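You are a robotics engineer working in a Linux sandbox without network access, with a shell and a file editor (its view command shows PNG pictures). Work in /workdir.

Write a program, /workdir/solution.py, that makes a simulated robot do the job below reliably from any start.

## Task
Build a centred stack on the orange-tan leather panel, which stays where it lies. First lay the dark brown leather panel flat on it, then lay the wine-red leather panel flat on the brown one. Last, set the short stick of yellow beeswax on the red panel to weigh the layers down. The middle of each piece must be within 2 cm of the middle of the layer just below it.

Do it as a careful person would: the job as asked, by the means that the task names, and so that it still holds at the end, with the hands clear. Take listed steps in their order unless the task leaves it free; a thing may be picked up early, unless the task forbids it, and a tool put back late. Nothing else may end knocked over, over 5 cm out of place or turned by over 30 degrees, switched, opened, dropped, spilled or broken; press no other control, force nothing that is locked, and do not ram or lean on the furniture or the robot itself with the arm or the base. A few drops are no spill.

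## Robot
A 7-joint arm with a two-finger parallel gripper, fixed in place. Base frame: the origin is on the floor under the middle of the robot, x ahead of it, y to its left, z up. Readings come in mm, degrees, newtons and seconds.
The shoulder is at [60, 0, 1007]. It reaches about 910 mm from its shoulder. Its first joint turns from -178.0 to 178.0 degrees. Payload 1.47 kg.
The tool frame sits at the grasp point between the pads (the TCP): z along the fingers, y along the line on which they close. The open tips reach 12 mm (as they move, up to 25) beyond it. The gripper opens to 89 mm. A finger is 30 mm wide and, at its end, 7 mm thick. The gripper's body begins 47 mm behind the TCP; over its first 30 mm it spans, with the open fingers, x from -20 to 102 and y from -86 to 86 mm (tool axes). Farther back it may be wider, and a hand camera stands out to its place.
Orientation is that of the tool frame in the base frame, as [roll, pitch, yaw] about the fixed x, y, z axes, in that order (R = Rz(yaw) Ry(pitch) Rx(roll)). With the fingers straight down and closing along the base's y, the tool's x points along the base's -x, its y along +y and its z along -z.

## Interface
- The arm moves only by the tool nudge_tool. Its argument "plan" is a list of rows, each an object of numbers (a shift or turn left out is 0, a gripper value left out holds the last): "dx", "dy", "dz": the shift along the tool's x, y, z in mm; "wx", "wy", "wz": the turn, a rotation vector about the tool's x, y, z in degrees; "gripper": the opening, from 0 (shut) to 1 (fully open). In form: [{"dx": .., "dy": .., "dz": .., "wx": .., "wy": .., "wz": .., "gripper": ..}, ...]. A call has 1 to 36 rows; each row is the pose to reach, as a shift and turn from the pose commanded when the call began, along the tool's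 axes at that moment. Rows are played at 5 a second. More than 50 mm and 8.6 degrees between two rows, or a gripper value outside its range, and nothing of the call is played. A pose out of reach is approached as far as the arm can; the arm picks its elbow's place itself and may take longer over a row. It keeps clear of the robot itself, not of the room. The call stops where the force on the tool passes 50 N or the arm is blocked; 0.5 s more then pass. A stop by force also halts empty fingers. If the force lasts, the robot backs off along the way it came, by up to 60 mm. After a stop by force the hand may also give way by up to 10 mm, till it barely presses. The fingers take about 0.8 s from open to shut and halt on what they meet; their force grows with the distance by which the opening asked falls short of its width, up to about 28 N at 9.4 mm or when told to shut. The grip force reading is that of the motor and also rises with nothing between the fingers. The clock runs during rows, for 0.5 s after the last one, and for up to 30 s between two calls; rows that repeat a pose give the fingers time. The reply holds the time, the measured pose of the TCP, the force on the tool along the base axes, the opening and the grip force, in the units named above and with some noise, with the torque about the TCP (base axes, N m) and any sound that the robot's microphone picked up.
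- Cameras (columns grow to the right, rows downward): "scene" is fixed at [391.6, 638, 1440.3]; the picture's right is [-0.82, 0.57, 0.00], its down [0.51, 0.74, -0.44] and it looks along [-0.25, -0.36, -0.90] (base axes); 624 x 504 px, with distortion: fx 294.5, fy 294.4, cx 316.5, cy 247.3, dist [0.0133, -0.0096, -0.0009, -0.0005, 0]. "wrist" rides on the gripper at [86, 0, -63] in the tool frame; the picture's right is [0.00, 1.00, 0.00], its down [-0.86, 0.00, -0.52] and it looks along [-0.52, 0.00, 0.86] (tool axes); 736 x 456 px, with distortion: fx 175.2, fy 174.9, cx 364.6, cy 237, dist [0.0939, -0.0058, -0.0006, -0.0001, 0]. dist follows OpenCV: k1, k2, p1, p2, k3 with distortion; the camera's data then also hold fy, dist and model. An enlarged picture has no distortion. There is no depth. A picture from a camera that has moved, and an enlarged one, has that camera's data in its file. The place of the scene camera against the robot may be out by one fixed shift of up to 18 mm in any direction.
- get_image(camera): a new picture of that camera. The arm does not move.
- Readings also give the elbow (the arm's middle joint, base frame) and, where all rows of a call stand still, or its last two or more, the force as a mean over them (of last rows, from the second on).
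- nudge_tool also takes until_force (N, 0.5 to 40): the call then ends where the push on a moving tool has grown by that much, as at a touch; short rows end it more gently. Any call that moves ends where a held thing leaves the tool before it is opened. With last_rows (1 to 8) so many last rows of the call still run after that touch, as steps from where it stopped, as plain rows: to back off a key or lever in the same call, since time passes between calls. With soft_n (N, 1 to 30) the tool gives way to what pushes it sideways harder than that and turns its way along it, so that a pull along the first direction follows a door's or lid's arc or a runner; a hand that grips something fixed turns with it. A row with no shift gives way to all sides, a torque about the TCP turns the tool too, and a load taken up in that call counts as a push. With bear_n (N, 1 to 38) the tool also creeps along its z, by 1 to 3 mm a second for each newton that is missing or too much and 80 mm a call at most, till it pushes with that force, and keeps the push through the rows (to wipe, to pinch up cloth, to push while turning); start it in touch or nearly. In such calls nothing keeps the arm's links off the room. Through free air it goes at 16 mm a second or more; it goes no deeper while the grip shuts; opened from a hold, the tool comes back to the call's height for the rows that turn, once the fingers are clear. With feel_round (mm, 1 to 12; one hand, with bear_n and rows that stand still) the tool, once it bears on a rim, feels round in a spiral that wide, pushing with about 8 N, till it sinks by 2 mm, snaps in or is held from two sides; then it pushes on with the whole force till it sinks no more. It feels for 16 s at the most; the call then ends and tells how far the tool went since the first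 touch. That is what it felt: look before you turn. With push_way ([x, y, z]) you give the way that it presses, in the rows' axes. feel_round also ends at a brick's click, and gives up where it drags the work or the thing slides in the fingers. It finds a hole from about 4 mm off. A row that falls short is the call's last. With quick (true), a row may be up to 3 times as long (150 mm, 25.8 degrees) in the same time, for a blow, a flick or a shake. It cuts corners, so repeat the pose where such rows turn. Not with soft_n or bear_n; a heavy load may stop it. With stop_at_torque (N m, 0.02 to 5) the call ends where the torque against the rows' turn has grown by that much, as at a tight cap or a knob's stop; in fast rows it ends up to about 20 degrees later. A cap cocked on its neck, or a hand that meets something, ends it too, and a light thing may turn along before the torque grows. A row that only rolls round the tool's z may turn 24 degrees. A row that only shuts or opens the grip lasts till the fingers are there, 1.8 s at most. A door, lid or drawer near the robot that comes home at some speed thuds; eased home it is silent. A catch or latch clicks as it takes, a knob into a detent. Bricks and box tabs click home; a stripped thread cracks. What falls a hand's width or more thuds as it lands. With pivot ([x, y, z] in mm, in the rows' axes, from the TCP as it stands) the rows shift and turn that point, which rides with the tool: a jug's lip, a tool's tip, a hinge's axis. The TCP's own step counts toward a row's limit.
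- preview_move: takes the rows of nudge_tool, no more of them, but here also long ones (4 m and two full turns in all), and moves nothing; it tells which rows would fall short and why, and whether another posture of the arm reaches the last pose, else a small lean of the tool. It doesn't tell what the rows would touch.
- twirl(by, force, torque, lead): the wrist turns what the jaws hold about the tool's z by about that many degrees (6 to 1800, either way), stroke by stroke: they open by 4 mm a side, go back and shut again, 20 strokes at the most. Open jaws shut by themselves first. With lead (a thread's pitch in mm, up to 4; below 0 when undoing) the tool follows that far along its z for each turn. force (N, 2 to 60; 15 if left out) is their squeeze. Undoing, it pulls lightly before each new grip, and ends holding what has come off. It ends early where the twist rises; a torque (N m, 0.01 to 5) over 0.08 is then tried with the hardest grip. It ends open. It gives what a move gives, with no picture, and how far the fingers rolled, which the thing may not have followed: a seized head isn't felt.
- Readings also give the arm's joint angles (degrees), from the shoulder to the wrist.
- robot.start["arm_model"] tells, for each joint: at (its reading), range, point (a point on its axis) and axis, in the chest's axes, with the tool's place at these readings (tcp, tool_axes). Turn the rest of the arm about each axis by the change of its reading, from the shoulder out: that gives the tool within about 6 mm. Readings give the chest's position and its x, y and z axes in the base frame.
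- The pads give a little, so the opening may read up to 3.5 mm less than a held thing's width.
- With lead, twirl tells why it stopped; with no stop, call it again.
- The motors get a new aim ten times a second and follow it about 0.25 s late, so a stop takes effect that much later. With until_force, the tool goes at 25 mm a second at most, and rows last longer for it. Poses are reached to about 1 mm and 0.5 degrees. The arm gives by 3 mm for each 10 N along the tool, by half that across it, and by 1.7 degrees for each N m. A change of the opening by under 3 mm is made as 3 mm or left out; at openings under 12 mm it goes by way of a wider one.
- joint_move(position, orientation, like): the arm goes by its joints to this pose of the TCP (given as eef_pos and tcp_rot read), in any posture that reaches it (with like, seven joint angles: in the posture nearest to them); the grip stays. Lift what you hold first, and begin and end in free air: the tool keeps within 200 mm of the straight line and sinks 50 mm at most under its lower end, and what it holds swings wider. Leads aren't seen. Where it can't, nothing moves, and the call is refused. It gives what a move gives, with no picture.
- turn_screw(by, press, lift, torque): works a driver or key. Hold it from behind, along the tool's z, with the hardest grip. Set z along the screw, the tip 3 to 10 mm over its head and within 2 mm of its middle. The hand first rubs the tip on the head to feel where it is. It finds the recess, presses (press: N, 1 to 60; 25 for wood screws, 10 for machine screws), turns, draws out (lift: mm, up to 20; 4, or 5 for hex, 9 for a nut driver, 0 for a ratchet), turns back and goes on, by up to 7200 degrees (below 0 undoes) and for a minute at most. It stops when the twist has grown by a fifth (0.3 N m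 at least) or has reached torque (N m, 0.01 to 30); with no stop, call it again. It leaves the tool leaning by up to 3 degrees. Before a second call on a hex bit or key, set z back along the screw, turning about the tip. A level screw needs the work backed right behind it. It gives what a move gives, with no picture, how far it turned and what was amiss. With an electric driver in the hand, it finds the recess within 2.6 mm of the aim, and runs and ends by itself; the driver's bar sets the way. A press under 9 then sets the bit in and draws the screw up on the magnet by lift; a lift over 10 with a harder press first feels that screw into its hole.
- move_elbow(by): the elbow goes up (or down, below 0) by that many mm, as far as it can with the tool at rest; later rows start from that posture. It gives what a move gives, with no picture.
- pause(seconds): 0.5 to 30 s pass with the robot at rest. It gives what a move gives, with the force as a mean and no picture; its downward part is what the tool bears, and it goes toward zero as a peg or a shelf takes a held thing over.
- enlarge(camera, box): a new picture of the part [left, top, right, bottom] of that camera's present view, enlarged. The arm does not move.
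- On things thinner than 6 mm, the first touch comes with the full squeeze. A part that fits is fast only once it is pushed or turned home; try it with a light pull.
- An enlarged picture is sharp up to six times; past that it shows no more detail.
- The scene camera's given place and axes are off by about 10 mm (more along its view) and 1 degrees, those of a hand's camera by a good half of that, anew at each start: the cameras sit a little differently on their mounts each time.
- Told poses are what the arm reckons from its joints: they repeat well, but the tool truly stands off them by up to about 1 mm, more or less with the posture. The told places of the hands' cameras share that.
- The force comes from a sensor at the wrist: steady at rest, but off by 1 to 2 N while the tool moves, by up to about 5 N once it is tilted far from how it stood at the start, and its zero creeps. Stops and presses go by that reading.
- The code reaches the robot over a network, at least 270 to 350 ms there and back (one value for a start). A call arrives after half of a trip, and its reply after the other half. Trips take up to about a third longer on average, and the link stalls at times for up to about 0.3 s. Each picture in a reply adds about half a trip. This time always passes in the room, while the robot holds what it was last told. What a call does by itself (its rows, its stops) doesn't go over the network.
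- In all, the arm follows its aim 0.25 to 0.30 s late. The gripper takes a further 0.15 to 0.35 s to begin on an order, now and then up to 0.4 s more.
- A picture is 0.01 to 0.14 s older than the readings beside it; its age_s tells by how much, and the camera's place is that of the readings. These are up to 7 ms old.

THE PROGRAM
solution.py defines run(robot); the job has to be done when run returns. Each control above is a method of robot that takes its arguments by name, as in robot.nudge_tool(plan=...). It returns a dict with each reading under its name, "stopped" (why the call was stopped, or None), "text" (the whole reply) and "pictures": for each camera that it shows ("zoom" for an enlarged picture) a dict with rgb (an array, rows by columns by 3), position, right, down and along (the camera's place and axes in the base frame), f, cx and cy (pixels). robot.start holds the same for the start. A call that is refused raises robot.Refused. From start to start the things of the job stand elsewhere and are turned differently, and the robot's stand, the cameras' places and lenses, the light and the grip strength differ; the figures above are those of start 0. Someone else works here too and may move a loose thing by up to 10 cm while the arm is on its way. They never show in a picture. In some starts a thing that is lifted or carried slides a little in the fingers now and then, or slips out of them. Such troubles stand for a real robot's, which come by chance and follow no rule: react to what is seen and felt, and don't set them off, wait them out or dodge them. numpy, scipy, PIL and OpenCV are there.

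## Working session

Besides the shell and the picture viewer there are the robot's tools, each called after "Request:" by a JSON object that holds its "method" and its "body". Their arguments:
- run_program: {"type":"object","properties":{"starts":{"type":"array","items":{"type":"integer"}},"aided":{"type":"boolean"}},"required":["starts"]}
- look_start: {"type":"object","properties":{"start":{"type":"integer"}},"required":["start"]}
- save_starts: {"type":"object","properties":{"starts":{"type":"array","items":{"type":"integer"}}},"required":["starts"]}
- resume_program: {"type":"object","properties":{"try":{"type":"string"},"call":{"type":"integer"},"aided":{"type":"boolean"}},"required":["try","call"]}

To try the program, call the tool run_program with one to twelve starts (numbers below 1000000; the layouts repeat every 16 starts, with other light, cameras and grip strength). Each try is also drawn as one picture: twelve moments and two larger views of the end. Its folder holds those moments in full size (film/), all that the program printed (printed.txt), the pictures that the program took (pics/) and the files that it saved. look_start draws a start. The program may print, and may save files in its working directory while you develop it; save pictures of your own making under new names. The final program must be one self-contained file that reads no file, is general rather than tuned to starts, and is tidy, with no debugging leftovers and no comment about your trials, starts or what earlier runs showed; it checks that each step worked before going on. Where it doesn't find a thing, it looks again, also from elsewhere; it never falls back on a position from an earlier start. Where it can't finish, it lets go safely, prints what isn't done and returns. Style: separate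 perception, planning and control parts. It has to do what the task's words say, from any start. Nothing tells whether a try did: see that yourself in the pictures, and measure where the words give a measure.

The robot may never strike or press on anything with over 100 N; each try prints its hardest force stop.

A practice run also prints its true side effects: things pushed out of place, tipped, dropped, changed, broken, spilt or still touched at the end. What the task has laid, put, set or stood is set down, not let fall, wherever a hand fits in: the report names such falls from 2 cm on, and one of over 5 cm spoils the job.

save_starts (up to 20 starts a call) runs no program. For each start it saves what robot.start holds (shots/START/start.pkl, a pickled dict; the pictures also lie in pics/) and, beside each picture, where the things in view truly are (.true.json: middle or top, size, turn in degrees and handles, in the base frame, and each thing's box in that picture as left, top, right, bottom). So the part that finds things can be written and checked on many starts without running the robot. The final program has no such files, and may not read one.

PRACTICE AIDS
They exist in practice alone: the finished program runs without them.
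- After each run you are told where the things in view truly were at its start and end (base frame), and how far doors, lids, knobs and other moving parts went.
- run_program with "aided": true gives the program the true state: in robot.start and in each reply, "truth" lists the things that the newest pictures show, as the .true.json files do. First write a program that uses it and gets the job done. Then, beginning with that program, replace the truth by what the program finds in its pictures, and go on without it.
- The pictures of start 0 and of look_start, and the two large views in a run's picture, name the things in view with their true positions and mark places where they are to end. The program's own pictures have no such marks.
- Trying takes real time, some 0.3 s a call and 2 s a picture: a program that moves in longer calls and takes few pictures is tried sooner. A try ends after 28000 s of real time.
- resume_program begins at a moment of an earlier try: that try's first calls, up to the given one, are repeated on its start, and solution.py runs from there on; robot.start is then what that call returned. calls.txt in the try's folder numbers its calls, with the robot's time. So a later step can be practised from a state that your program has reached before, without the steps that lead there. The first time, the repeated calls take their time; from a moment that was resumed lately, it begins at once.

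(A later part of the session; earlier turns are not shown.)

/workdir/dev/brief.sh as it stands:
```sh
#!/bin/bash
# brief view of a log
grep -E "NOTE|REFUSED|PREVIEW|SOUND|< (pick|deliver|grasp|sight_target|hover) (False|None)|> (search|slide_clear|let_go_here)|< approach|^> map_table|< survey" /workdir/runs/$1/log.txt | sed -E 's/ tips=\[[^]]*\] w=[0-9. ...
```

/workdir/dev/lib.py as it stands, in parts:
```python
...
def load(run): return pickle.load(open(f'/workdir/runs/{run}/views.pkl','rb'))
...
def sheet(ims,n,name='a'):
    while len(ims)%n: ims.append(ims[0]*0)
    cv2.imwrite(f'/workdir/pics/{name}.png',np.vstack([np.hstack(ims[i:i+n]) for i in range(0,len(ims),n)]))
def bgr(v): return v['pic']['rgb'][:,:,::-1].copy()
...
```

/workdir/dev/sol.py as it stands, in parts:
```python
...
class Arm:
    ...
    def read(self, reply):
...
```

Request:
{"method": "run_program", "body": {"starts": [5,6,7,8,9,10], "aided": true}}

```text
start 5: the program ran to its end; ended at 270 s after 148 calls; force stops 0; side effects: none; picture: runs/012_start5/film.png
truly, at the start (base frame, mm): stiff leather panel middle [525.0, 219.0, 761.0], turned 176.0 degrees; stiff leather panel middle [464.0, 364.0, 761.0], turned 80.0 degrees; stiff leather panel middle [438.0, 98.0, 761.0], turned -175.0 degrees; beeswax block middle [311.0, 406.0, 770.0], turned -78.0 degrees; empty bobbin middle [450.0, -48.0, 766.0], turned -100.0 degrees; empty bobbin middle [500.0, -48.0, 766.0], turned -140.0 degrees; nail brush middle [335.0, 32.0, 777.0], turned -90.0 degrees; stiff leather panel middle [535.0, 82.0, 761.0], turned 178.0 degrees; empty bobbin middle [550.0, -48.0, 766.0], turned 180.0 degrees; felt dauber middle [335.0, 162.0, 787.0], turned 180.0 degrees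; job card middle [482.0, -147.0, 761.0], turned -176.0 degrees; zip tape middle [675.0, 30.0, 763.0], turned to -0.0 degrees (shut 0.0, open 100.0); zip tape middle [680.0, 95.0, 762.0], turned to -0.0 degrees (shut 0.0, open 100.0); zip tape middle [710.0, 50.0, 762.0], turned to 0.0 degrees (shut 0.0, open 100.0); zip tape middle [685.0, 153.0, 762.0], turned to 0.0 degrees (shut 0.0, open 100.0); gold-toothed zip middle [713.0, 118.0, 762.0], turned 180.0 degrees
truly, at the end (base frame, mm): stiff leather panel middle [460.0, 361.0, 764.0], turned 79.0 degrees; stiff leather panel middle [464.0, 364.0, 761.0], turned 80.0 degrees; stiff leather panel middle [460.0, 361.0, 767.0], turned 79.0 degrees; beeswax block middle [462.0, 361.0, 779.0], turned -12.0 degrees; felt dauber middle [335.0, 162.0, 787.0], turned 180.0 degrees; zip tape middle [706.0, 330.0, 761.0], turned to 0.0 degrees (shut 0.0, open 100.0); zip pull middle [709.0, 376.0, 765.0], turned to -0.0 degrees (shut 0.0, open 165.0); zip slider middle [709.0, 388.0, 762.0], slid to -0.0 (shut 0.0, open 312.0); zip tape middle [709.0, 391.0, 762.0], turned to 0.0 degrees (shut 0.0, open 100.0); zip tape middle [699.0, 271.0, 762.0], turned to -0.0 degrees (shut 0.0, open 100.0); two-way coil zip middle [690.0, 213.0, 764.0], turned 180.0 degrees; zip tape middle [739.0, 346.0, 763.0], turned to -0.0 degrees (shut 0.0, open 100.0); zip tape middle [741.0, 414.0, 764.0], turned to 0.0 degrees (shut 0.0, open 100.0); fine metal zip middle [739.0, 282.0, 764.0], turned -180.0 degrees; stiff leather panel middle [535.0, 82.0, 761.0], turned 178.0 degrees; zip tape middle [761.0, 349.0, 762.0], turned to 0.0 degrees (shut 0.0, open 100.0)
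truly, parts that move: zip tape turns from 0 (shut) to 100 (open) degrees: -0 at the start, -0 to -0 on the way, -0 at the end; zip tape turns from 0 (shut) to 100 (open) degrees: -0 at the start, -0 to -0 on the way, -0 at the end; zip tape turns from 0 (shut) to 100 (open) degrees: 0 at the start, 0 to 0 on the way, 0 at the end; zip tape turns from 0 (shut) to 100 (open) degrees: 0 at the start, 0 to 0 on the way, 0 at the end; zip tape turns from 0 (shut) to 100 (open) degrees: -0 at the start, -0 to -0 on the way, -0 at the end; zip tape turns from 0 (shut) to 100 (open) degrees: 0 at the start, 0 to 0 on the way, 0 at the end; zip pull turns from 0 (shut) to 165 (open) degrees: -0 at the start, -0 to -0 on the way, -0 at the end; zip slider slides from 0 (shut) to 312 (open) mm: -0 at the start, -0 to -0 on the way, -0 at the end
The brown panel lies 5 mm off the middle of the orange panel.
The red panel lies 1 mm off the middle of the brown panel.
The beeswax lies 2 mm off the middle of the red panel.

start 6: the program ran to its end; ended at 148 s after 80 calls; force stops 0; side effects: none; picture: runs/012_start6/film.png
truly, at the start (base frame, mm): stiff leather panel middle [162.0, 627.0, 761.0], turned -139.0 degrees; stiff leather panel middle [280.0, 710.0, 761.0], turned -153.0 degrees; stiff leather panel middle [295.0, 433.0, 761.0], turned -130.0 degrees; beeswax block middle [164.0, 484.0, 770.0], turned 43.0 degrees; felt dauber middle [189.0, 426.0, 787.0], turned -135.0 degrees
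truly, at the end (base frame, mm): stiff leather panel middle [281.0, 710.0, 764.0], turned -153.0 degrees; stiff leather panel middle [282.0, 709.0, 767.0], turned -152.0 degrees; beeswax block middle [282.0, 711.0, 779.0], turned 98.0 degrees; zip pull middle [376.0, 768.0, 765.0], turned to -0.0 degrees (shut 0.0, open 165.0); zip tape middle [366.0, 778.0, 762.0], turned to 0.0 degrees (shut 0.0, open 100.0); zip slider middle [368.0, 776.0, 762.0], slid to -0.0 (shut 0.0, open 312.0); zip tape middle [406.0, 733.0, 761.0], turned to 0.0 degrees (shut 0.0, open 100.0); zip tape middle [372.0, 817.0, 764.0], turned to 0.0 degrees (shut 0.0, open 100.0); zip tape middle [419.0, 767.0, 763.0], turned to -0.0 degrees (shut 0.0, open 100.0); zip pull middle [374.0, 848.0, 765.0], turned to -0.0 degrees (shut 0.0, open 165.0); zip slider middle [381.0, 840.0, 762.0], slid to -0.0 (shut 0.0, open 364.0); zip tape middle [392.0, 831.0, 763.0], turned to -0.0 degrees (shut 0.0, open 100.0); zip tape middle [443.0, 686.0, 762.0], turned to -0.0 degrees (shut 0.0, open 100.0); zip tape middle [432.0, 785.0, 762.0], turned to 0.0 degrees (shut 0.0, open 100.0); zip tape middle [399.0, 847.0, 761.0], turned to -0.0 degrees (shut 0.0, open 100.0); zip slider middle [386.0, 862.0, 762.0], slid to 0.0 (shut 0.0, open 403.0)
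truly, parts that move: zip pull turns from 0 (shut) to 165 (open) degrees: -0 at the start, -0 to -0 on the way, -0 at the end; zip tape turns from 0 (shut) to 100 (open) degrees: 0 at the start, 0 to 0 on the way, 0 at the end; zip tape turns from 0 (shut) to 100 (open) degrees: 0 at the start, 0 to 0 on the way, 0 at the end; zip tape turns from 0 (shut) to 100 (open) degrees: -0 at the start, -0 to -0 on the way, -0 at the end; zip tape turns from 0 (shut) to 100 (open) degrees: -0 at the start, -0 to -0 on the way, -0 at the end; zip tape turns from 0 (shut) to 100 (open) degrees: 0 at the start, 0 to 0 on the way, 0 at the end; zip tape turns from 0 (shut) to 100 (open) degrees: 0 at the start, 0 to 0 on the way, 0 at the end; zip tape turns from 0 (shut) to 100 (open) degrees: -0 at the start, -0 to -0 on the way, -0 at the end
The brown panel lies 1 mm off the middle of the orange panel.
The red panel lies 1 mm off the middle of the brown panel.
The beeswax lies 0 mm off the middle of the red panel.

start 7: the program ran to its end; ended at 196 s after 95 calls; force stops 0; side effects: none; picture: runs/012_start7/film.png
truly, at the start (base frame, mm): stiff leather panel middle [252.0, 617.0, 761.0], turned -139.0 degrees; stiff leather panel middle [314.0, 680.0, 761.0], turned 39.0 degrees; stiff leather panel middle [293.0, 421.0, 761.0], turned -130.0 degrees; beeswax block middle [88.0, 604.0, 770.0], turned 22.0 degrees; felt dauber middle [171.0, 444.0, 787.0], turned -135.0 degrees; nail brush middle [263.0, 352.0, 777.0], turned -45.0 degrees
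truly, at the end (base frame, mm): stiff leather panel middle [314.0, 683.0, 764.0], turned -141.0 degrees; stiff leather panel middle [314.0, 681.0, 761.0], turned 39.0 degrees; stiff leather panel middle [314.0, 685.0, 767.0], turned -141.0 degrees; beeswax block middle [315.0, 687.0, 779.0], turned 120.0 degrees; zip tape middle [371.0, 768.0, 761.0], turned to 0.0 degrees (shut 0.0, open 100.0); zip tape middle [408.0, 721.0, 762.0], turned to -0.0 degrees (shut 0.0, open 100.0); zip pull middle [341.0, 803.0, 765.0], turned to -0.0 degrees (shut 0.0, open 165.0); zip slider middle [333.0, 811.0, 762.0], slid to -0.0 (shut 0.0, open 312.0); zip tape middle [330.0, 813.0, 762.0], turned to 0.0 degrees (shut 0.0, open 100.0); fine metal zip middle [428.0, 758.0, 764.0], turned -135.0 degrees; zip tape middle [384.0, 803.0, 763.0], turned to -0.0 degrees (shut 0.0, open 100.0); two-way coil zip middle [443.0, 674.0, 764.0], turned -135.0 degrees; zip pull middle [466.0, 709.0, 768.0], turned to -0.0 degrees (shut 0.0, open 165.0); zip tape middle [464.0, 708.0, 765.0], turned to -0.1 degrees (shut 0.0, open 100.0); zip tape middle [438.0, 774.0, 762.0], turned to -0.0 degrees (shut 0.0, open 100.0); zip tape middle [397.0, 820.0, 762.0], turned to 0.0 degrees (shut 0.0, open 100.0)
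truly, parts that move: zip tape turns from 0 (shut) to 100 (open) degrees: 0 at the start, 0 to 0 on the way, 0 at the end; zip tape turns from 0 (shut) to 100 (open) degrees: -0 at the start, -0 to -0 on the way, -0 at the end; zip pull turns from 0 (shut) to 165 (open) degrees: -0 at the start, -0 to -0 on the way, -0 at the end; zip slider slides from 0 (shut) to 312 (open) mm: -0 at the start, -0 to -0 on the way, -0 at the end; zip tape turns from 0 (shut) to 100 (open) degrees: 0 at the start, 0 to 0 on the way, 0 at the end; zip tape turns from 0 (shut) to 100 (open) degrees: -0 at the start, -0 to -0 on the way, -0 at the end; zip tape turns from 0 (shut) to 100 (open) degrees: -0.1 at the start, -0.1 to -0.1 on the way, -0.1 at the end; zip tape turns from 0 (shut) to 100 (open) degrees: -0 at the start, -0 to -0 on the way, -0 at the end
The brown panel lies 3 mm off the middle of the orange panel.
The red panel lies 3 mm off the middle of the brown panel.
The beeswax lies 1 mm off the middle of the red panel.

start 8: the program ran to its end; ended at 377 s after 191 calls; force stops 0; side effects: none; picture: runs/012_start8/film.png
truly, at the start (base frame, mm): stiff leather panel middle [201.0, 632.0, 761.0], turned -139.0 degrees; stiff leather panel middle [77.0, 565.0, 761.0], turned -96.0 degrees; stiff leather panel middle [427.0, 450.0, 761.0], turned -130.0 degrees; beeswax block middle [168.0, 413.0, 770.0], turned 3.0 degrees; felt dauber middle [148.0, 326.0, 787.0], turned -135.0 degrees; nail brush middle [240.0, 234.0, 777.0], turned -45.0 degrees; stiff leather panel middle [346.0, 411.0, 761.0], turned -137.0 degrees; empty bobbin middle [378.0, 259.0, 766.0], turned -55.0 degrees; empty bobbin middle [413.0, 294.0, 766.0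], turned -95.0 degrees; empty bobbin middle [448.0, 330.0, 766.0], turned -135.0 degrees; two-way coil zip middle [408.0, 568.0, 764.0], turned -135.0 degrees; zip tape middle [373.0, 615.0, 762.0], turned to -0.0 degrees (shut 0.0, open 100.0); zip tape middle [447.0, 522.0, 762.0], turned to 0.0 degrees (shut 0.0, open 100.0); zip tape middle [336.0, 662.0, 761.0], turned to 0.0 degrees (shut 0.0, open 100.0); zip tape middle [485.0, 478.0, 762.0], turned to -0.0 degrees (shut 0.0, open 100.0); zip slider middle [445.0, 563.0, 762.0], slid to 0.0 (shut 0.0, open 103.0)
truly, at the end (base frame, mm): stiff leather panel middle [75.0, 566.0, 764.0], turned -96.0 degrees; stiff leather panel middle [77.0, 565.0, 761.0], turned -96.0 degrees; stiff leather panel middle [77.0, 568.0, 767.0], turned 85.0 degrees; beeswax block middle [76.0, 569.0, 779.0], turned -5.0 degrees; felt dauber middle [148.0, 326.0, 787.0], turned -135.0 degrees; zip tape middle [291.0, 703.0, 762.0], turned to -0.0 degrees (shut 0.0, open 100.0); zip slider middle [294.0, 701.0, 762.0], slid to 0.0 (shut 0.0, open 312.0); zip pull middle [302.0, 694.0, 765.0], turned to -0.0 degrees (shut 0.0, open 165.0); zip tape middle [334.0, 660.0, 761.0], turned to -0.0 degrees (shut 0.0, open 100.0); zip tape middle [301.0, 746.0, 764.0], turned to -0.0 degrees (shut 0.0, open 100.0); zip tape middle [373.0, 615.0, 762.0], turned to 0.0 degrees (shut 0.0, open 100.0); zip tape middle [349.0, 697.0, 763.0], turned to 0.0 degrees (shut 0.0, open 100.0); zip pull middle [303.0, 777.0, 765.0], turned to -0.0 degrees (shut 0.0, open 165.0); zip slider middle [311.0, 769.0, 762.0], slid to 0.0 (shut 0.0, open 364.0); zip tape middle [322.0, 760.0, 763.0], turned to -0.0 degrees (shut 0.0, open 100.0); stiff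 leather panel middle [346.0, 411.0, 761.0], turned -137.0 degrees
truly, parts that move: zip tape turns from 0 (shut) to 100 (open) degrees: -0 at the start, -0 to -0 on the way, 0 at the end; zip tape turns from 0 (shut) to 100 (open) degrees: 0 at the start, 0 to 0.2 on the way, 0.2 at the end; zip tape turns from 0 (shut) to 100 (open) degrees: 0 at the start, 0 to 0 on the way, 0 at the end; zip tape turns from 0 (shut) to 100 (open) degrees: -0 at the start, -0 to 0.2 on the way, 0.2 at the end; zip slider slides from 0 (shut) to 103 (open) mm: 0 at the start, 0 to 0 on the way, 0 at the end; zip pull turns from 0 (shut) to 165 (open) degrees: -0 at the start, -0 to -0 on the way, -0 at the end; zip slider slides from 0 (shut) to 312 (open) mm: -0 at the start, -0 to -0 on the way, 0 at the end; zip tape turns from 0 (shut) to 100 (open) degrees: 0 at the start, 0 to 0 on the way, 0 at the end
The brown panel lies 2 mm off the middle of the orange panel.
The red panel lies 1 mm off the middle of the brown panel.
The beeswax lies 1 mm off the middle of the red panel.

start 9: the program ran to its end; ended at 175 s after 92 calls; force stops 0; side effects: none; picture: runs/012_start9/film.png
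truly, at the start (base frame, mm): stiff leather panel middle [-16.0, 610.0, 761.0], turned -139.0 degrees; stiff leather panel middle [425.0, 576.0, 761.0], turned -133.0 degrees; stiff leather panel middle [230.0, 675.0, 761.0], turned -130.0 degrees; beeswax block middle [118.0, 753.0, 770.0], turned 169.0 degrees; felt dauber middle [139.0, 476.0, 787.0], turned -135.0 degrees; nail brush middle [231.0, 384.0, 777.0], turned -45.0 degrees; stiff leather panel middle [337.0, 561.0, 761.0], turned -137.0 degrees; empty bobbin middle [369.0, 409.0, 766.0], turned -55.0 degrees
truly, at the end (base frame, mm): stiff leather panel middle [423.0, 577.0, 764.0], turned 48.0 degrees; stiff leather panel middle [425.0, 576.0, 761.0], turned -133.0 degrees; stiff leather panel middle [422.0, 577.0, 767.0], turned -133.0 degrees; beeswax block middle [424.0, 580.0, 779.0], turned 137.0 degrees; zip tape middle [485.0, 619.0, 762.0], turned to -0.0 degrees (shut 0.0, open 100.0); zip tape middle [447.0, 664.0, 762.0], turned to 0.0 degrees (shut 0.0, open 100.0); stiff leather panel middle [337.0, 561.0, 761.0], turned -137.0 degrees; empty bobbin middle [440.0, 479.0, 766.0], turned -135.0 degrees; zip tape middle [526.0, 570.0, 763.0], turned to -0.0 degrees (shut 0.0, open 100.0); gold-toothed zip middle [491.0, 658.0, 762.0], turned -135.0 degrees; lower zip slider middle [528.0, 569.0, 762.0], slid to -0.0 (shut 0.0, open 344.0); lower zip pull middle [533.0, 563.0, 765.0], turned to -0.0 degrees (shut 0.0, open 165.0); zip tape middle [537.0, 608.0, 762.0], turned to 0.0 degrees (shut 0.0, open 100.0); zip tape middle [452.0, 701.0, 761.0], turned to 0.0 degrees (shut 0.0, open 100.0); zip slider middle [446.0, 704.0, 762.0], slid to 0.0 (shut 0.0, open 103.0); zip pull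 middle [441.0, 710.0, 765.0], turned to -0.0 degrees (shut 0.0, open 165.0)
truly, parts that move: zip tape turns from 0 (shut) to 100 (open) degrees: 0 at the start, 0 to 0 on the way, 0 at the end; zip tape turns from 0 (shut) to 100 (open) degrees: 0 at the start, 0 to 0 on the way, 0 at the end; zip tape turns from 0 (shut) to 100 (open) degrees: 0 at the start, 0 to 0 on the way, 0 at the end; zip tape turns from 0 (shut) to 100 (open) degrees: -0 at the start, -0 to -0 on the way, -0 at the end; zip tape turns from 0 (shut) to 100 (open) degrees: -0 at the start, -0 to -0 on the way, -0 at the end; zip tape turns from 0 (shut) to 100 (open) degrees: -0 at the start, -0 to -0 on the way, -0 at the end; zip tape turns from 0 (shut) to 100 (open) degrees: 0 at the start, 0 to 0 on the way, 0 at the end; zip slider slides from 0 (shut) to 312 (open) mm: -0 at the start, -0 to -0 on the way, -0 at the end
The brown panel lies 0 mm off the middle of the orange panel.
The red panel lies 2 mm off the middle of the brown panel.
The beeswax lies 3 mm off the middle of the red panel.

start 10: the program ran to its end; ended at 234 s after 131 calls; force stops 0; side effects: none; picture: runs/012_start10/film.png
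truly, at the start (base frame, mm): stiff leather panel middle [277.0, 608.0, 761.0], turned -139.0 degrees; stiff leather panel middle [171.0, 669.0, 761.0], turned -35.0 degrees; stiff leather panel middle [267.0, 471.0, 761.0], turned -130.0 degrees; beeswax block middle [66.0, 619.0, 770.0], turned 95.0 degrees; nail brush middle [296.0, 320.0, 777.0], turned -45.0 degrees; empty bobbin middle [433.0, 344.0, 766.0], turned -55.0 degrees; empty bobbin middle [469.0, 380.0, 766.0], turned -95.0 degrees; empty bobbin middle [504.0, 415.0, 766.0], turned -135.0 degrees; job card middle [527.0, 296.0, 761.0], turned -131.0 degrees; stiff leather panel middle [402.0, 496.0, 761.0], turned -137.0 degrees; felt dauber middle [204.0, 412.0, 787.0], turned -135.0 degrees; ink pad middle [515.0, 143.0, 768.0], turned -135.0 degrees; rubber stamp middle [646.0, 245.0, 799.0], turned -55.0 degrees; zip tape middle [562.0, 534.0, 763.0], turned to -0.0 degrees (shut 0.0, open 100.0); zip tape middle [520.0, 584.0, 762.0], turned to -0.0 degrees (shut 0.0, open 100.0); zip tape middle [573.0, 573.0, 762.0], turned to 0.0 degrees (shut 0.0, open 100.0)
truly, at the end (base frame, mm): stiff leather panel middle [164.0, 673.0, 761.0], turned -34.0 degrees; stiff leather panel middle [170.0, 669.0, 767.0], turned 146.0 degrees; beeswax block middle [170.0, 669.0, 779.0], turned -125.0 degrees; zip pull middle [341.0, 803.0, 765.0], turned to -0.0 degrees (shut 0.0, open 165.0); zip tape middle [331.0, 813.0, 762.0], turned to 0.0 degrees (shut 0.0, open 100.0); zip slider middle [333.0, 811.0, 762.0], slid to -0.0 (shut 0.0, open 312.0); zip tape middle [371.0, 768.0, 761.0], turned to 0.0 degrees (shut 0.0, open 100.0); zip tape middle [408.0, 721.0, 762.0], turned to -0.0 degrees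 (shut 0.0, open 100.0); zip tape middle [337.0, 852.0, 764.0], turned to 0.0 degrees (shut 0.0, open 100.0); felt dauber middle [204.0, 412.0, 787.0], turned -135.0 degrees; zip tape middle [384.0, 803.0, 763.0], turned to -0.0 degrees (shut 0.0, open 100.0); fine metal zip middle [428.0, 758.0, 764.0], turned -135.0 degrees; zip slider middle [346.0, 875.0, 762.0], slid to -0.0 (shut 0.0, open 364.0); zip pull middle [339.0, 883.0, 765.0], turned to -0.0 degrees (shut 0.0, open 165.0); zip tape middle [357.0, 866.0, 763.0], turned to -0.0 degrees (shut 0.0, open 100.0); zip tape middle [397.0, 820.0, 762.0], turned to 0.0 degrees (shut 0.0, open 100.0)
truly, parts that move: zip tape turns from 0 (shut) to 100 (open) degrees: -0 at the start, -0 to -0 on the way, -0 at the end; zip tape turns from 0 (shut) to 100 (open) degrees: -0 at the start, -0 to -0 on the way, -0 at the end; zip tape turns from 0 (shut) to 100 (open) degrees: 0 at the start, 0 to 0 on the way, 0 at the end; zip tape turns from 0 (shut) to 100 (open) degrees: 0 at the start, 0 to 0 on the way, 0 at the end; zip pull turns from 0 (shut) to 165 (open) degrees: -0 at the start, -0 to -0 on the way, -0 at the end; zip slider slides from 0 (shut) to 312 (open) mm: -0 at the start, -0 to -0 on the way, -0 at the end; zip tape turns from 0 (shut) to 100 (open) degrees: 0 at the start, 0 to 0 on the way, 0 at the end; zip tape turns from 0 (shut) to 100 (open) degrees: -0 at the start, -0 to -0 on the way, -0 at the end
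The brown panel lies 1 mm off the middle of the orange panel.
The red panel lies 1 mm off the middle of the brown panel.
The beeswax lies 3 mm off the middle of the red panel.
```

```bash
cd /workdir; for s in 5 7 8 9 10; do echo == $s; dev/brief.sh 012_start$s; done
```

```text
== 5
< survey None t=45.9 ora(464.0,363.1,759.9,170) bro(525.2,218.5,759.9,86) red(438.2,97.0,759.9,95) bee(311.0,405.1,759.9,102) False 
< approach G(t0 s66 a0.0 b0 o76 l0) t=60.0 False
< approach G(t0 s66 a0.0 b0 o76 l0) t=95.5 False
      NOTE nudge_tool stopped in row 9: the held thing left the tool [27.8, 6.1, -3.7, 139.1, 0.5, 34.7, -29.0]
  < sight_target False t=110.1 ora(463.6,363.7,759.9,170) bee(311.0,405.1,759.9,102) bro(462.9,363.4,762.9,-10) red(442.4,170.5,759.9,53) False 
< deliver False t=110.1 
< approach G(t0 s66 a0.0 b0 o76 l0) t=116.5 False
    NOTE nudge_tool stopped in row 5: the held thing left the tool [39.9, 23.4, 1.1, 113.6, -0.4, 43.2, 51.9]
< deliver False t=136.0 
< approach G(t180 s66 a0.0 b0 o76 l0) t=142.6 False
  < grasp False t=153.0 
< pick False t=154.7 
< approach G(t180 s66 a20.0 b0 o76 l0) t=157.8 False
  < grasp False t=171.8 
< pick False t=173.5 
< approach G(t180 s66 a-20.0 b0 o76 l0) t=176.4 False
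  < grasp False t=190.7 
< pick False t=192.4 
  > slide_clear red
< approach None t=209.7 ora(463.6,363.7,759.9,170) bee(311.0,405.1,759.9,102) bro(462.5,362.9,762.9,-10) red(421.9,287.3,759.9,167) False False
< approach G(t180 s66 a0.0 b0 o74 l0) t=216.4 False
    NOTE nudge_tool stopped in row 3: the held thing left the tool [39.5, 26.3, 2.5, 111.6, -1.6, 42.3, 54.0]
  < hover None t=235.9 
< deliver False t=235.9 
< approach G(t270 s60 a0.0 b0.0 o82 l0) t=241.9 False
== 7
< survey None t=42.4 ora(313.5,681.4,761.9,129) bro(251.2,616.3,761.9,131) red(293.3,420.1,761.9,140) bee(86.5,603.5,761.9,22) False 
< approach G(t0 s66 a0.0 b0 o76 l12) t=56.7 False
< approach G(t0 s66 a40.0 b0 o76 l4) t=92.8 False
    NOTE nudge_tool stopped in row 5: the held thing left the tool [66.3, 20.2, -0.8, 124.5, 6.4, 33.7, -79.8]
  < grasp False t=108.7 
< pick False t=110.7 
< approach G(t0 s66 a0.0 b0 o74 l16) t=127.3 False
< approach G(t0 s40 a0.0 b0.0 o62 l12) t=165.0 False
== 8
< survey None t=43.9 ora(77.6,565.2,759.8,174) bro(201.4,632.4,759.8,131) red(427.4,449.8,759.8,140) bee(168.5,412.8,759.8,2) False 
< approach G(t0 s66 a0.0 b0 o76 l0) t=53.3 False
    NOTE nudge_tool stopped in row 6: the held thing left the tool [69.6, 37.9, 13.0, 91.3, -10.1, 52.0, -88.3]
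< deliver False t=73.9 
< approach G(t180 s66 a30.0 b0 o76 l4) t=83.5 False
    NOTE nudge_tool stopped in row 7: the held thing left the tool [84.7, 42.4, -4.7, 87.2, -0.8, 49.7, 87.5]
  < grasp False t=100.3 
< pick False t=102.2 
< approach G(t180 s66 a30.0 b0 o76 l4) t=110.8 False
    NOTE nudge_tool stopped in row 5: the held thing left the tool [84.6, 45.6, -4.6, 81.6, -0.6, 51.6, 86.4]
  < grasp False t=125.5 
< pick False t=127.4 
< approach G(t180 s66 a10.0 b0 o76 l8) t=136.2 False
    NOTE nudge_tool stopped in row 8: the held thing left the tool [48.8, 39.2, 36.7, 97.8, -18.6, 51.1, -83.6]
< deliver False t=160.3 
< approach G(t0 s66 a0.0 b0 o76 l0) t=169.8 False
< approach G(t0 s66 a0.0 b0 o76 l0) t=210.5 False
  < grasp False t=222.5 
< pick False t=224.5 
< approach G(t180 s66 a20.0 b0 o74 l0) t=231.2 False
  < grasp False t=246.6 
< pick False t=248.7 
< approach G(t180 s66 a40.0 b0 o76 l4) t=264.6 False
    NOTE nudge_tool stopped in row 5: the held thing left the tool [47.8, 32.4, -0.9, 104.3, -4.7, 42.2, 90.9]
  < grasp False t=278.9 
< pick False t=280.6 
  > slide_clear red
< approach None t=306.1 ora(77.8,565.2,759.8,174) red(580.1,321.3,759.8,143) bee(168.5,412.8,759.8,2) bro(75.8,566.3,762.8,174) False False
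< approach G(t180 s66 a0.0 b0 o76 l0) t=312.0 False
      PREVIEW would fall short: row 27, 28, 29, 30 (row 27: the arm would meet the robot's body; short by 4.0 mm and 82.0 degrees; another posture of the arm reaches the last pose)
    NOTE nudge_tool stopped in row 3: the held thing left the tool [85.3, 31.7, 3.3, 103.9, -2.6, 45.0, -83.2]
< deliver False t=341.2 
< approach G(t90 s60 a0.0 b0.0 o82 l0) t=347.9 False
== 9
< survey None t=42.2 ora(424.7,575.5,759.6,137) bro(-15.9,609.5,759.6,131) red(229.5,674.6,759.6,140) bee(117.5,752.2,759.6,169) False 
< approach G(t0 s66 a20.0 b0 o76 l8) t=53.0 False
< approach G(t0 s66 a0.0 b0 o76 l0) t=93.5 False
< approach G(t270 s60 a0.0 b0.0 o70 l16) t=129.0 False
  > search bee
< pick False t=139.7 
< approach G(t270 s60 a0.0 b0.0 o82 l28) t=143.5 True
== 10
< survey None t=44.5 ora(171.5,668.1,759.6,55) bro(277.5,606.9,759.6,131) red(267.1,469.9,759.6,140) bee(66.8,619.3,759.6,95) False 
< approach G(t0 s66 a0.0 b0 o76 l0) t=56.5 False
< approach G(t0 s66 a0.0 b0 o76 l0) t=90.2 False
    NOTE nudge_tool stopped in row 4: the held thing left the tool [83.7, 48.9, -8.7, 71.5, 7.7, 60.4, 19.7]
< deliver False t=108.9 
< approach G(t0 s66 a0.0 b0 o76 l0) t=115.5 False
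  < grasp False t=126.1 
< pick False t=127.8 
< approach G(t0 s66 a20.0 b0 o76 l0) t=131.0 False
  < grasp False t=144.6 
< pick False t=146.3 
< approach G(t0 s66 a-20.0 b0 o76 l0) t=149.6 False
      NOTE nudge_tool stopped in row 3: the held thing left the tool [71.6, 43.9, 3.0, 80.1, -2.7, 56.1, 20.7]
  < sight_target False t=164.0 ora(170.7,668.4,759.6,55) bee(66.8,619.3,759.6,95) bro(171.4,668.6,762.6,55) red(251.3,634.8,759.6,55) False 
< deliver False t=164.0 
< approach G(t0 s66 a0.0 b0 o76 l0) t=169.5 False
< approach G(t270 s60 a0.0 b0.0 o82 l0) t=202.3 False
```

```bash
cd /workdir; cat > dev/seg.sh <<'E'
#!/bin/bash
# lines of a log between two times
awk -v a=$2 -v b=$3 '{ if (match($0,/ t=[0-9.]+/)) t=substr($0,RSTART+3,RLENGTH-3)+0; if (t>=a && t<=b) print }' /workdir/runs/$1/log.txt | grep -E "look|NOTE|PREV|< (touch_down|grasp|inspect|hover|slide|search|sight)|> (grasp|carry_to|search)" | sed -E "s/q \[[^]]*\] //; s/; the commanded.*//; s/'//g; s/, /,/g" | cut -c1-200
E
chmod +x dev/seg.sh; dev/seg.sh 012_start5 128 212; echo; dev/seg.sh 012_start10 104 170
```

```text
  < grasp True t=128.8 tips=[441.3,134.3,760.0] w=66.0 
    > carry_to P(448,280,786,-10,0) 30
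    look 16 (s,462,364,764,80) (s,464,364,761,80) (s,448,280,790,80) (b,311,406,770,-78)
  < sight_target True t=132.9 tips=[448.1,279.4,788.1] w=66.0 ora(463.6,363.7,759.9,170) bee(311.0,405.1,759.9,102) bro(462.5,363.5,762.9,-10) False G(t0 s66 a0.0 b0.0 o76 l0)
  > carry_to P(462,364,786,-10,0) 30.0
    NOTE nudge_tool stopped in row 5: the held thing left the tool
  look 17 (s,462,364,764,80) (s,464,364,761,80) (s,455,319,766,79,7) (b,311,406,770,-78)
< inspect None t=137.7 tips=[459.6,347.5,884.4] w=55.5 ora(463.6,363.7,759.9,170) bee(311.0,405.1,759.9,102) bro(462.5,362.9,762.9,-10) red(456.0,319.4,759.9,169) False 
  look 18 (s,462,364,764,80) (s,464,364,761,80) (s,455,319,766,79,7) (b,311,406,770,-78)
  look 19 (s,462,364,764,80) (s,464,364,761,80) (s,455,319,766,79,7) (b,311,406,770,-78)
  > grasp red(453.4,320.1,759.9,168) G(t180 s66 a0.0 b0 o76 l0) P(453,320,777,348,0)
    < touch_down True t=151.7 tips=[453.6,319.9,765.6] w=75.6 
  < grasp False t=153.0 tips=[453.9,320.0,765.7] w=75.6 
  look 20 (s,462,364,764,80) (s,464,364,761,80) (s,455,319,766,78,7) (b,311,406,770,-78)
  look 21 (s,462,364,764,80) (s,464,364,761,80) (s,455,319,766,78,7) (b,311,406,770,-78)
  > grasp red(452.2,320.7,759.9,168) G(t180 s66 a20.0 b0 o76 l0) P(472,317,777,348,0)
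    < touch_down True t=167.3 tips=[472.1,317.1,765.5] w=75.6 
  < grasp False t=171.8 tips=[471.6,316.5,766.0] w=76.5 
  look 22 (s,462,365,764,80) (s,464,364,761,80) (s,455,318,766,78,7) (b,311,406,770,-78)
  look 23 (s,462,365,764,80) (s,464,364,761,80) (s,455,318,766,78,7) (b,311,406,770,-78)
  > grasp red(453.8,318.8,759.9,168) G(t180 s66 a-20.0 b0 o76 l0) P(434,323,777,348,0)
    < touch_down True t=185.8 tips=[434.4,322.9,765.7] w=76.5 
  < grasp False t=190.7 tips=[435.1,322.4,766.1] w=76.5 
    look 24 (s,463,364,764,80) (s,464,364,761,80) (s,456,317,766,77,7) (b,311,406,770,-78)
    < touch_down True t=204.4 tips=[454.1,319.1,768.2] w=19.5 
      look 25 (s,460,361,764,79) (s,464,364,761,80) (s,422,288,761,77) (b,311,406,770,-78)
    < inspect None t=209.7 tips=[408.6,280.1,882.0] w=20.1 ora(463.6,363.7,759.9,170) bee(311.0,405.1,759.9,102) bro(462.5,362.9,762.9,-10) red(421.9,287.3,759.9,167) False 
  < slide_clear None t=209.7 tips=[408.6,280.1,882.0] w=20.1 
  look 26 (s,460,361,764,79) (s,464,364,761,80) (s,422,288,761,77) (b,311,406,770,-78)

    look 13 (s,171,670,764,145) (s,171,669,761,-35) (s,242,621,789,144) (b,66,619,770,95)
  < sight_target True t=105.9 tips=[240.8,620.5,787.4] w=65.9 ora(170.7,668.4,759.6,55) bee(66.8,619.3,759.6,95) bro(171.4,668.6,762.6,55) False G(t0 s66 a0.4 b0.0 o76 l0)
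  > carry_to P(172,669,785,55,0) 30.0
    NOTE nudge_tool stopped in row 4: the held thing left the tool
  look 14 (s,171,670,764,145) (s,171,669,761,-35) (s,232,627,761,145) (b,66,619,770,95)
< inspect None t=110.8 tips=[197.8,650.4,885.4] w=54.7 ora(170.7,668.4,759.6,55) bee(66.8,619.3,759.6,95) bro(171.4,668.6,762.6,55) red(232.8,629.0,759.6,55) False 
  look 15 (s,171,670,764,145) (s,171,669,761,-35) (s,232,627,761,145) (b,66,619,770,95)
  look 16 (s,171,670,764,145) (s,171,669,761,-35) (s,232,627,761,145) (b,66,619,770,95)
  > grasp red(231.8,626.5,759.6,55) G(t0 s66 a0.0 b0 o76 l0) P(232,626,776,55,0)
    < touch_down True t=124.8 tips=[231.5,627.0,765.4] w=76.0 
  < grasp False t=126.1 tips=[230.6,627.0,765.7] w=76.0 
  look 17 (s,170,669,764,145) (s,171,669,761,-35) (s,232,627,761,145) (b,66,619,770,95)
  look 18 (s,170,669,764,145) (s,171,669,761,-35) (s,232,627,761,145) (b,66,619,770,95)
  > grasp red(231.7,626.5,759.6,55) G(t0 s66 a20.0 b0 o76 l0) P(243,643,776,55,0)
    < touch_down True t=140.4 tips=[242.9,642.8,765.6] w=76.0 
  < grasp False t=144.6 tips=[243.0,643.1,765.4] w=76.4 
  look 19 (s,170,668,764,146) (s,165,672,761,-34) (s,233,626,761,144) (b,66,619,770,95)
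  look 20 (s,170,668,764,146) (s,165,672,761,-34) (s,233,626,761,144) (b,66,619,770,95)
  > grasp red(232.8,625.3,759.6,54) G(t0 s66 a-20.0 b0 o76 l0) P(221,609,776,54,0)
    < touch_down True t=159.2 tips=[221.3,609.8,762.3] w=76.4 
  < grasp True t=161.9 tips=[221.1,609.1,760.1] w=65.9 
    > carry_to P(241,619,785,55,0) 30
      NOTE nudge_tool stopped in row 3: the held thing left the tool
  < sight_target False t=164.0 tips=[239.7,618.5,786.0] w=54.7 ora(170.7,668.4,759.6,55) bee(66.8,619.3,759.6,95) bro(171.4,668.6,762.6,55) red(251.3,634.8,759.6,55) False 
  look 21 (s,170,668,764,145) (s,164,673,761,-34) (s,253,635,761,145) (b,66,619,770,95)
< inspect None t=165.8 tips=[239.8,618.9,884.6] w=54.7 ora(170.7,668.4,759.6,55) bee(66.8,619.3,759.6,95) bro(171.4,668.6,762.6,55) red(253.4,634.6,759.6,55) False 
  look 22 (s,170,668,764,145) (s,164,673,761,-34) (s,253,635,761,145) (b,66,619,770,95)
  look 23 (s,170,668,764,145) (s,164,673,761,-34) (s,253,635,761,145) (b,66,619,770,95)
  > grasp red(253.3,634.6,759.6,55) G(t0 s66 a0.0 b0 o76 l0) P(253,635,776,55,0)
```

```bash
cd /workdir; dev/seg.sh 012_start8 62 312; echo; dev/seg.sh 012_start7 30 45;  dev/seg.sh 012_start7 90 128
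```

```text
    < touch_down True t=63.6 tips=[201.4,632.4,760.2] w=75.6 
  < grasp True t=66.0 tips=[201.4,632.5,760.3] w=66.0 
    > carry_to P(86,650,782,174,0) 30
    look 8 (s,86,650,789,-96) (s,77,565,761,-96) (s,427,450,761,-130) (b,168,413,770,3)
  < sight_target True t=70.0 tips=[84.9,649.5,787.9] w=66.0 ora(78.0,565.2,759.8,175) red(427.4,449.8,759.8,140) bee(168.5,412.8,759.8,2) False G(t0 s66 a1.4 b0.0 o76 l0)
  > carry_to P(77,565,782,175,0) 30.0
    NOTE nudge_tool stopped in row 6: the held thing left the tool
  look 9 (s,133,621,763,-96,3) (s,77,565,761,-96) (s,427,450,761,-130) (b,168,413,770,3)
< inspect None t=75.9 tips=[164.3,601.6,885.1] w=55.1 ora(77.5,565.5,759.8,174) red(427.4,449.8,759.8,140) bee(168.5,412.8,759.8,2) bro(134.2,621.8,759.8,174) False 
  look 10 (s,133,621,763,-96,3) (s,77,565,761,-96) (s,427,450,761,-130) (b,168,413,770,3)
  look 11 (s,133,621,763,-96,3) (s,77,565,761,-96) (s,427,450,761,-130) (b,168,413,770,3)
  > grasp bro(131.6,622.0,759.8,174) G(t180 s66 a30.0 b0 o76 l4) P(169,618,777,354,4)
    < touch_down True t=93.5 tips=[161.2,619.2,760.7] w=76.6 
    NOTE nudge_tool stopped in row 7: the held thing left the tool
  < grasp False t=100.3 tips=[162.1,620.7,766.3] w=75.6 
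  look 12 (s,135,638,761,-94) (s,77,565,761,-96) (s,427,450,761,-130) (b,168,413,770,3)
  look 13 (s,135,638,761,-94) (s,77,565,761,-96) (s,427,450,761,-130) (b,168,413,770,3)
  look 14 (s,135,638,761,-94) (s,77,565,761,-96) (s,427,450,761,-130) (b,168,413,770,3)
  > grasp bro(133.8,638.3,759.8,175) G(t180 s66 a30.0 b0 o76 l4) P(171,635,777,355,4)
    < touch_down True t=120.9 tips=[163.9,636.3,760.6] w=75.6 
    NOTE nudge_tool stopped in row 5: the held thing left the tool
  < grasp False t=125.5 tips=[164.7,638.4,767.3] w=75.9 
  look 15 (s,135,652,761,-92) (s,77,565,761,-96) (s,427,450,761,-130) (b,168,413,770,3)
  look 16 (s,135,652,761,-92) (s,77,565,761,-96) (s,427,450,761,-130) (b,168,413,770,3)
  look 17 (s,135,652,761,-92) (s,77,565,761,-96) (s,427,450,761,-130) (b,168,413,770,3)
  > grasp bro(134.7,652.7,759.8,178) G(t180 s66 a10.0 b0 o76 l8) P(155,652,778,358,8)
    < touch_down True t=146.4 tips=[144.7,652.9,760.6] w=75.9 
  < grasp True t=148.4 tips=[145.5,652.7,760.7] w=66.0 
    > carry_to P(76,651,784,174,8) 30
    look 18 (s,95,648,790,85) (s,77,565,761,-96) (s,427,450,761,-130) (b,168,413,770,3)
  < sight_target True t=156.4 tips=[85.5,649.7,789.4] w=66.0 ora(77.9,565.5,759.8,174) red(427.4,449.8,759.8,140) bee(168.5,412.8,759.8,2) False G(t180 s66 a9.8 b0.0 o76 l8)
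  > carry_to P(58,567,784,174,8) 30.0
    NOTE nudge_tool stopped in row 8: the held thing left the tool
  look 19 (s,169,579,764,88,2) (s,77,565,761,-96) (s,427,450,761,-130) (b,168,413,770,3)
< inspect None t=162.1 tips=[154.7,578.8,884.7] w=54.8 ora(77.7,565.4,759.8,174) red(427.4,449.8,759.8,140) bee(168.5,412.8,759.8,2) bro(169.8,579.3,759.8,-2) False 
  look 20 (s,169,579,764,88,2) (s,77,565,761,-96) (s,427,450,761,-130) (b,168,413,770,3)
  look 21 (s,169,579,764,88,2) (s,77,565,761,-96) (s,427,450,761,-130) (b,168,413,770,3)
  > grasp bro(166.8,579.6,759.8,-2) G(t0 s66 a0.0 b0 o76 l0) P(167,580,777,-2,0)
    < touch_down True t=179.7 tips=[166.9,580.1,760.3] w=75.9 
  < grasp True t=181.6 tips=[167.2,579.5,760.4] w=66.0 
    > carry_to P(86,650,782,174,0) 30
    look 22 (s,83,650,792,-96,2) (s,77,565,761,-96) (s,427,450,761,-130) (b,168,413,770,3)
  < sight_target True t=189.7 tips=[86.1,650.6,789.8] w=66.0 ora(77.8,565.2,759.8,174) red(427.4,449.8,759.8,140) bee(168.5,412.8,759.8,2) False G(t0 s66 a0.0 b0.0 o76 l0)
  > carry_to P(78,565,782,174,0) 30.0
    look 23 (s,75,565,776,-96,2) (s,77,565,761,-96) (s,427,450,761,-130) (b,168,413,770,3)
  < hover P(77,565,782,174,0) t=196.4 tips=[77.2,565.3,773.3] w=66.0 G(t0 s66 a1.7 b0.0 o76 l0)
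  < touch_down True t=201.0 tips=[77.9,566.0,763.1] w=66.0 
  look 24 (s,75,566,764,-96) (s,77,565,761,-96) (s,427,450,761,-130) (b,168,413,770,3)
< inspect None t=204.5 tips=[76.8,565.1,884.9] w=75.2 ora(77.8,565.2,759.8,174) red(427.4,449.8,759.8,140) bee(168.5,412.8,759.8,2) bro(75.8,566.3,762.8,174) False 
  look 25 (s,75,566,764,-96) (s,77,565,761,-96) (s,427,450,761,-130) (b,168,413,770,3)
  look 26 (s,75,566,764,-96) (s,77,565,761,-96) (s,427,450,761,-130) (b,168,413,770,3)
  > grasp red(427.9,449.8,759.8,140) G(t0 s66 a0.0 b0 o76 l0) P(428,450,777,140,0)
    < touch_down True t=221.1 tips=[427.9,449.9,761.4] w=75.2 
  < grasp False t=222.5 tips=[428.0,450.0,761.5] w=75.2 
  look 27 (s,75,566,764,-96) (s,77,565,761,-96) (s,427,450,761,-130) (b,168,413,770,3)
  look 28 (s,75,566,764,-96) (s,77,565,761,-96) (s,427,450,761,-130) (b,168,413,770,3)
  > grasp red(427.1,450.6,759.8,140) G(t180 s66 a20.0 b0 o74 l0) P(442,438,777,320,0)
    < touch_down True t=241.1 tips=[443.1,437.4,762.1] w=75.2 
  < grasp False t=246.6 tips=[442.5,438.2,762.8] w=74.9 
  look 29 (s,75,566,764,-96) (s,77,565,761,-96) (s,420,440,761,-130) (b,168,413,770,3)
  look 30 (s,75,566,764,-96) (s,77,565,761,-96) (s,420,440,761,-130) (b,168,413,770,3)
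  look 31 (s,75,566,764,-96) (s,77,565,761,-96) (s,420,440,761,-130) (b,168,413,770,3)
  > grasp red(419.9,441.0,759.8,140) G(t180 s66 a40.0 b0 o76 l4) P(456,410,777,320,4)
    < touch_down True t=274.5 tips=[451.0,415.7,760.7] w=74.2 
    NOTE nudge_tool stopped in row 5: the held thing left the tool
  < grasp False t=278.9 tips=[453.3,417.3,767.0] w=75.6 
    look 32 (s,75,566,764,-96) (s,77,565,761,-96) (s,428,451,761,-127) (b,168,413,770,3)
    < touch_down True t=294.0 tips=[420.2,441.1,762.9] w=20.5 
      look 33 (s,75,566,764,-96) (s,77,565,761,-96) (s,580,322,761,-127) (b,168,413,770,3)
    < inspect None t=306.1 tips=[574.1,311.3,882.8] w=20.1 ora(77.8,565.2,759.8,174) red(580.1,321.3,759.8,143) bee(168.5,412.8,759.8,2) bro(75.8,566.3,762.8,174) False 
  < slide_clear None t=306.1 tips=[574.1,311.3,882.8] w=20.1 
  look 34 (s,75,566,764,-96) (s,77,565,761,-96) (s,580,322,761,-127) (b,168,413,770,3)
  look 35 (s,75,566,764,-96) (s,77,565,761,-96) (s,580,322,761,-127) (b,168,413,770,3)
  > grasp red(580.3,322.8,759.8,143) G(t180 s66 a0.0 b0 o76 l0) P(580,323,777,323,0)

    < touch_down True t=40.4 tips=[431.2,314.2,761.9] w=20.0 
  look 6 (s,252,617,761,-139) (s,314,680,761,39) (s,293,421,761,-130) (b,88,604,770,22)
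  look 12 (s,314,683,764,-141) (s,314,681,761,39) (s,293,421,761,-130) (b,88,604,770,22)
  > grasp red(293.5,421.5,761.9,140) G(t0 s66 a40.0 b0 o76 l4) P(257,452,779,140,4)
    < touch_down True t=103.8 tips=[262.9,446.9,760.6] w=75.2 
    NOTE nudge_tool stopped in row 5: the held thing left the tool
  < grasp False t=108.7 tips=[263.1,449.8,766.7] w=75.6 
  look 13 (s,314,683,764,-141) (s,314,681,761,39) (s,299,430,761,-132) (b,88,604,770,22)
  look 14 (s,314,683,764,-141) (s,314,681,761,39) (s,299,430,761,-132) (b,88,604,770,22)
  look 15 (s,314,683,764,-141) (s,314,681,761,39) (s,299,430,761,-132) (b,88,604,770,22)
  > grasp red(299.9,429.5,761.9,138) G(t0 s66 a0.0 b0 o74 l16) P(294,435,782,138,16)
```

```bash
cd /workdir; awk 'NR>=50 && NR<=72' runs/012_start8/calls.txt | cut -c1-330; python3 - <<'E'
exec(open('dev/lib.py').read())
V,H=load('012_start8')
V7,_=load('012_start7')
ims=[bgr(V[i])[60:400,130:610] for i in (11,14,17,26,32)]+[bgr(V7[12])[60:400,130:610]]
sheet(ims,3)
E
```

```text
50 109.5 s joint_move
51 110.8 s nudge_tool
52 111.3 s get_image
53 113.2 s nudge_tool
54 116.4 s nudge_tool
55 116.8 s get_image
56 119.4 s nudge_tool
57 120.9 s nudge_tool
58 123.5 s nudge_tool
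59 125.5 s nudge_tool
60 127.4 s nudge_tool
61 129.2 s joint_move
62 130.6 s nudge_tool
63 131.0 s get_image
64 133.6 s nudge_tool
65 134.8 s joint_move
66 136.2 s nudge_tool
67 136.6 s get_image
68 138.6 s nudge_tool
69 141.7 s nudge_tool
70 142.1 s get_image
71 145.0 s nudge_tool
72 146.4 s nudge_tool
```

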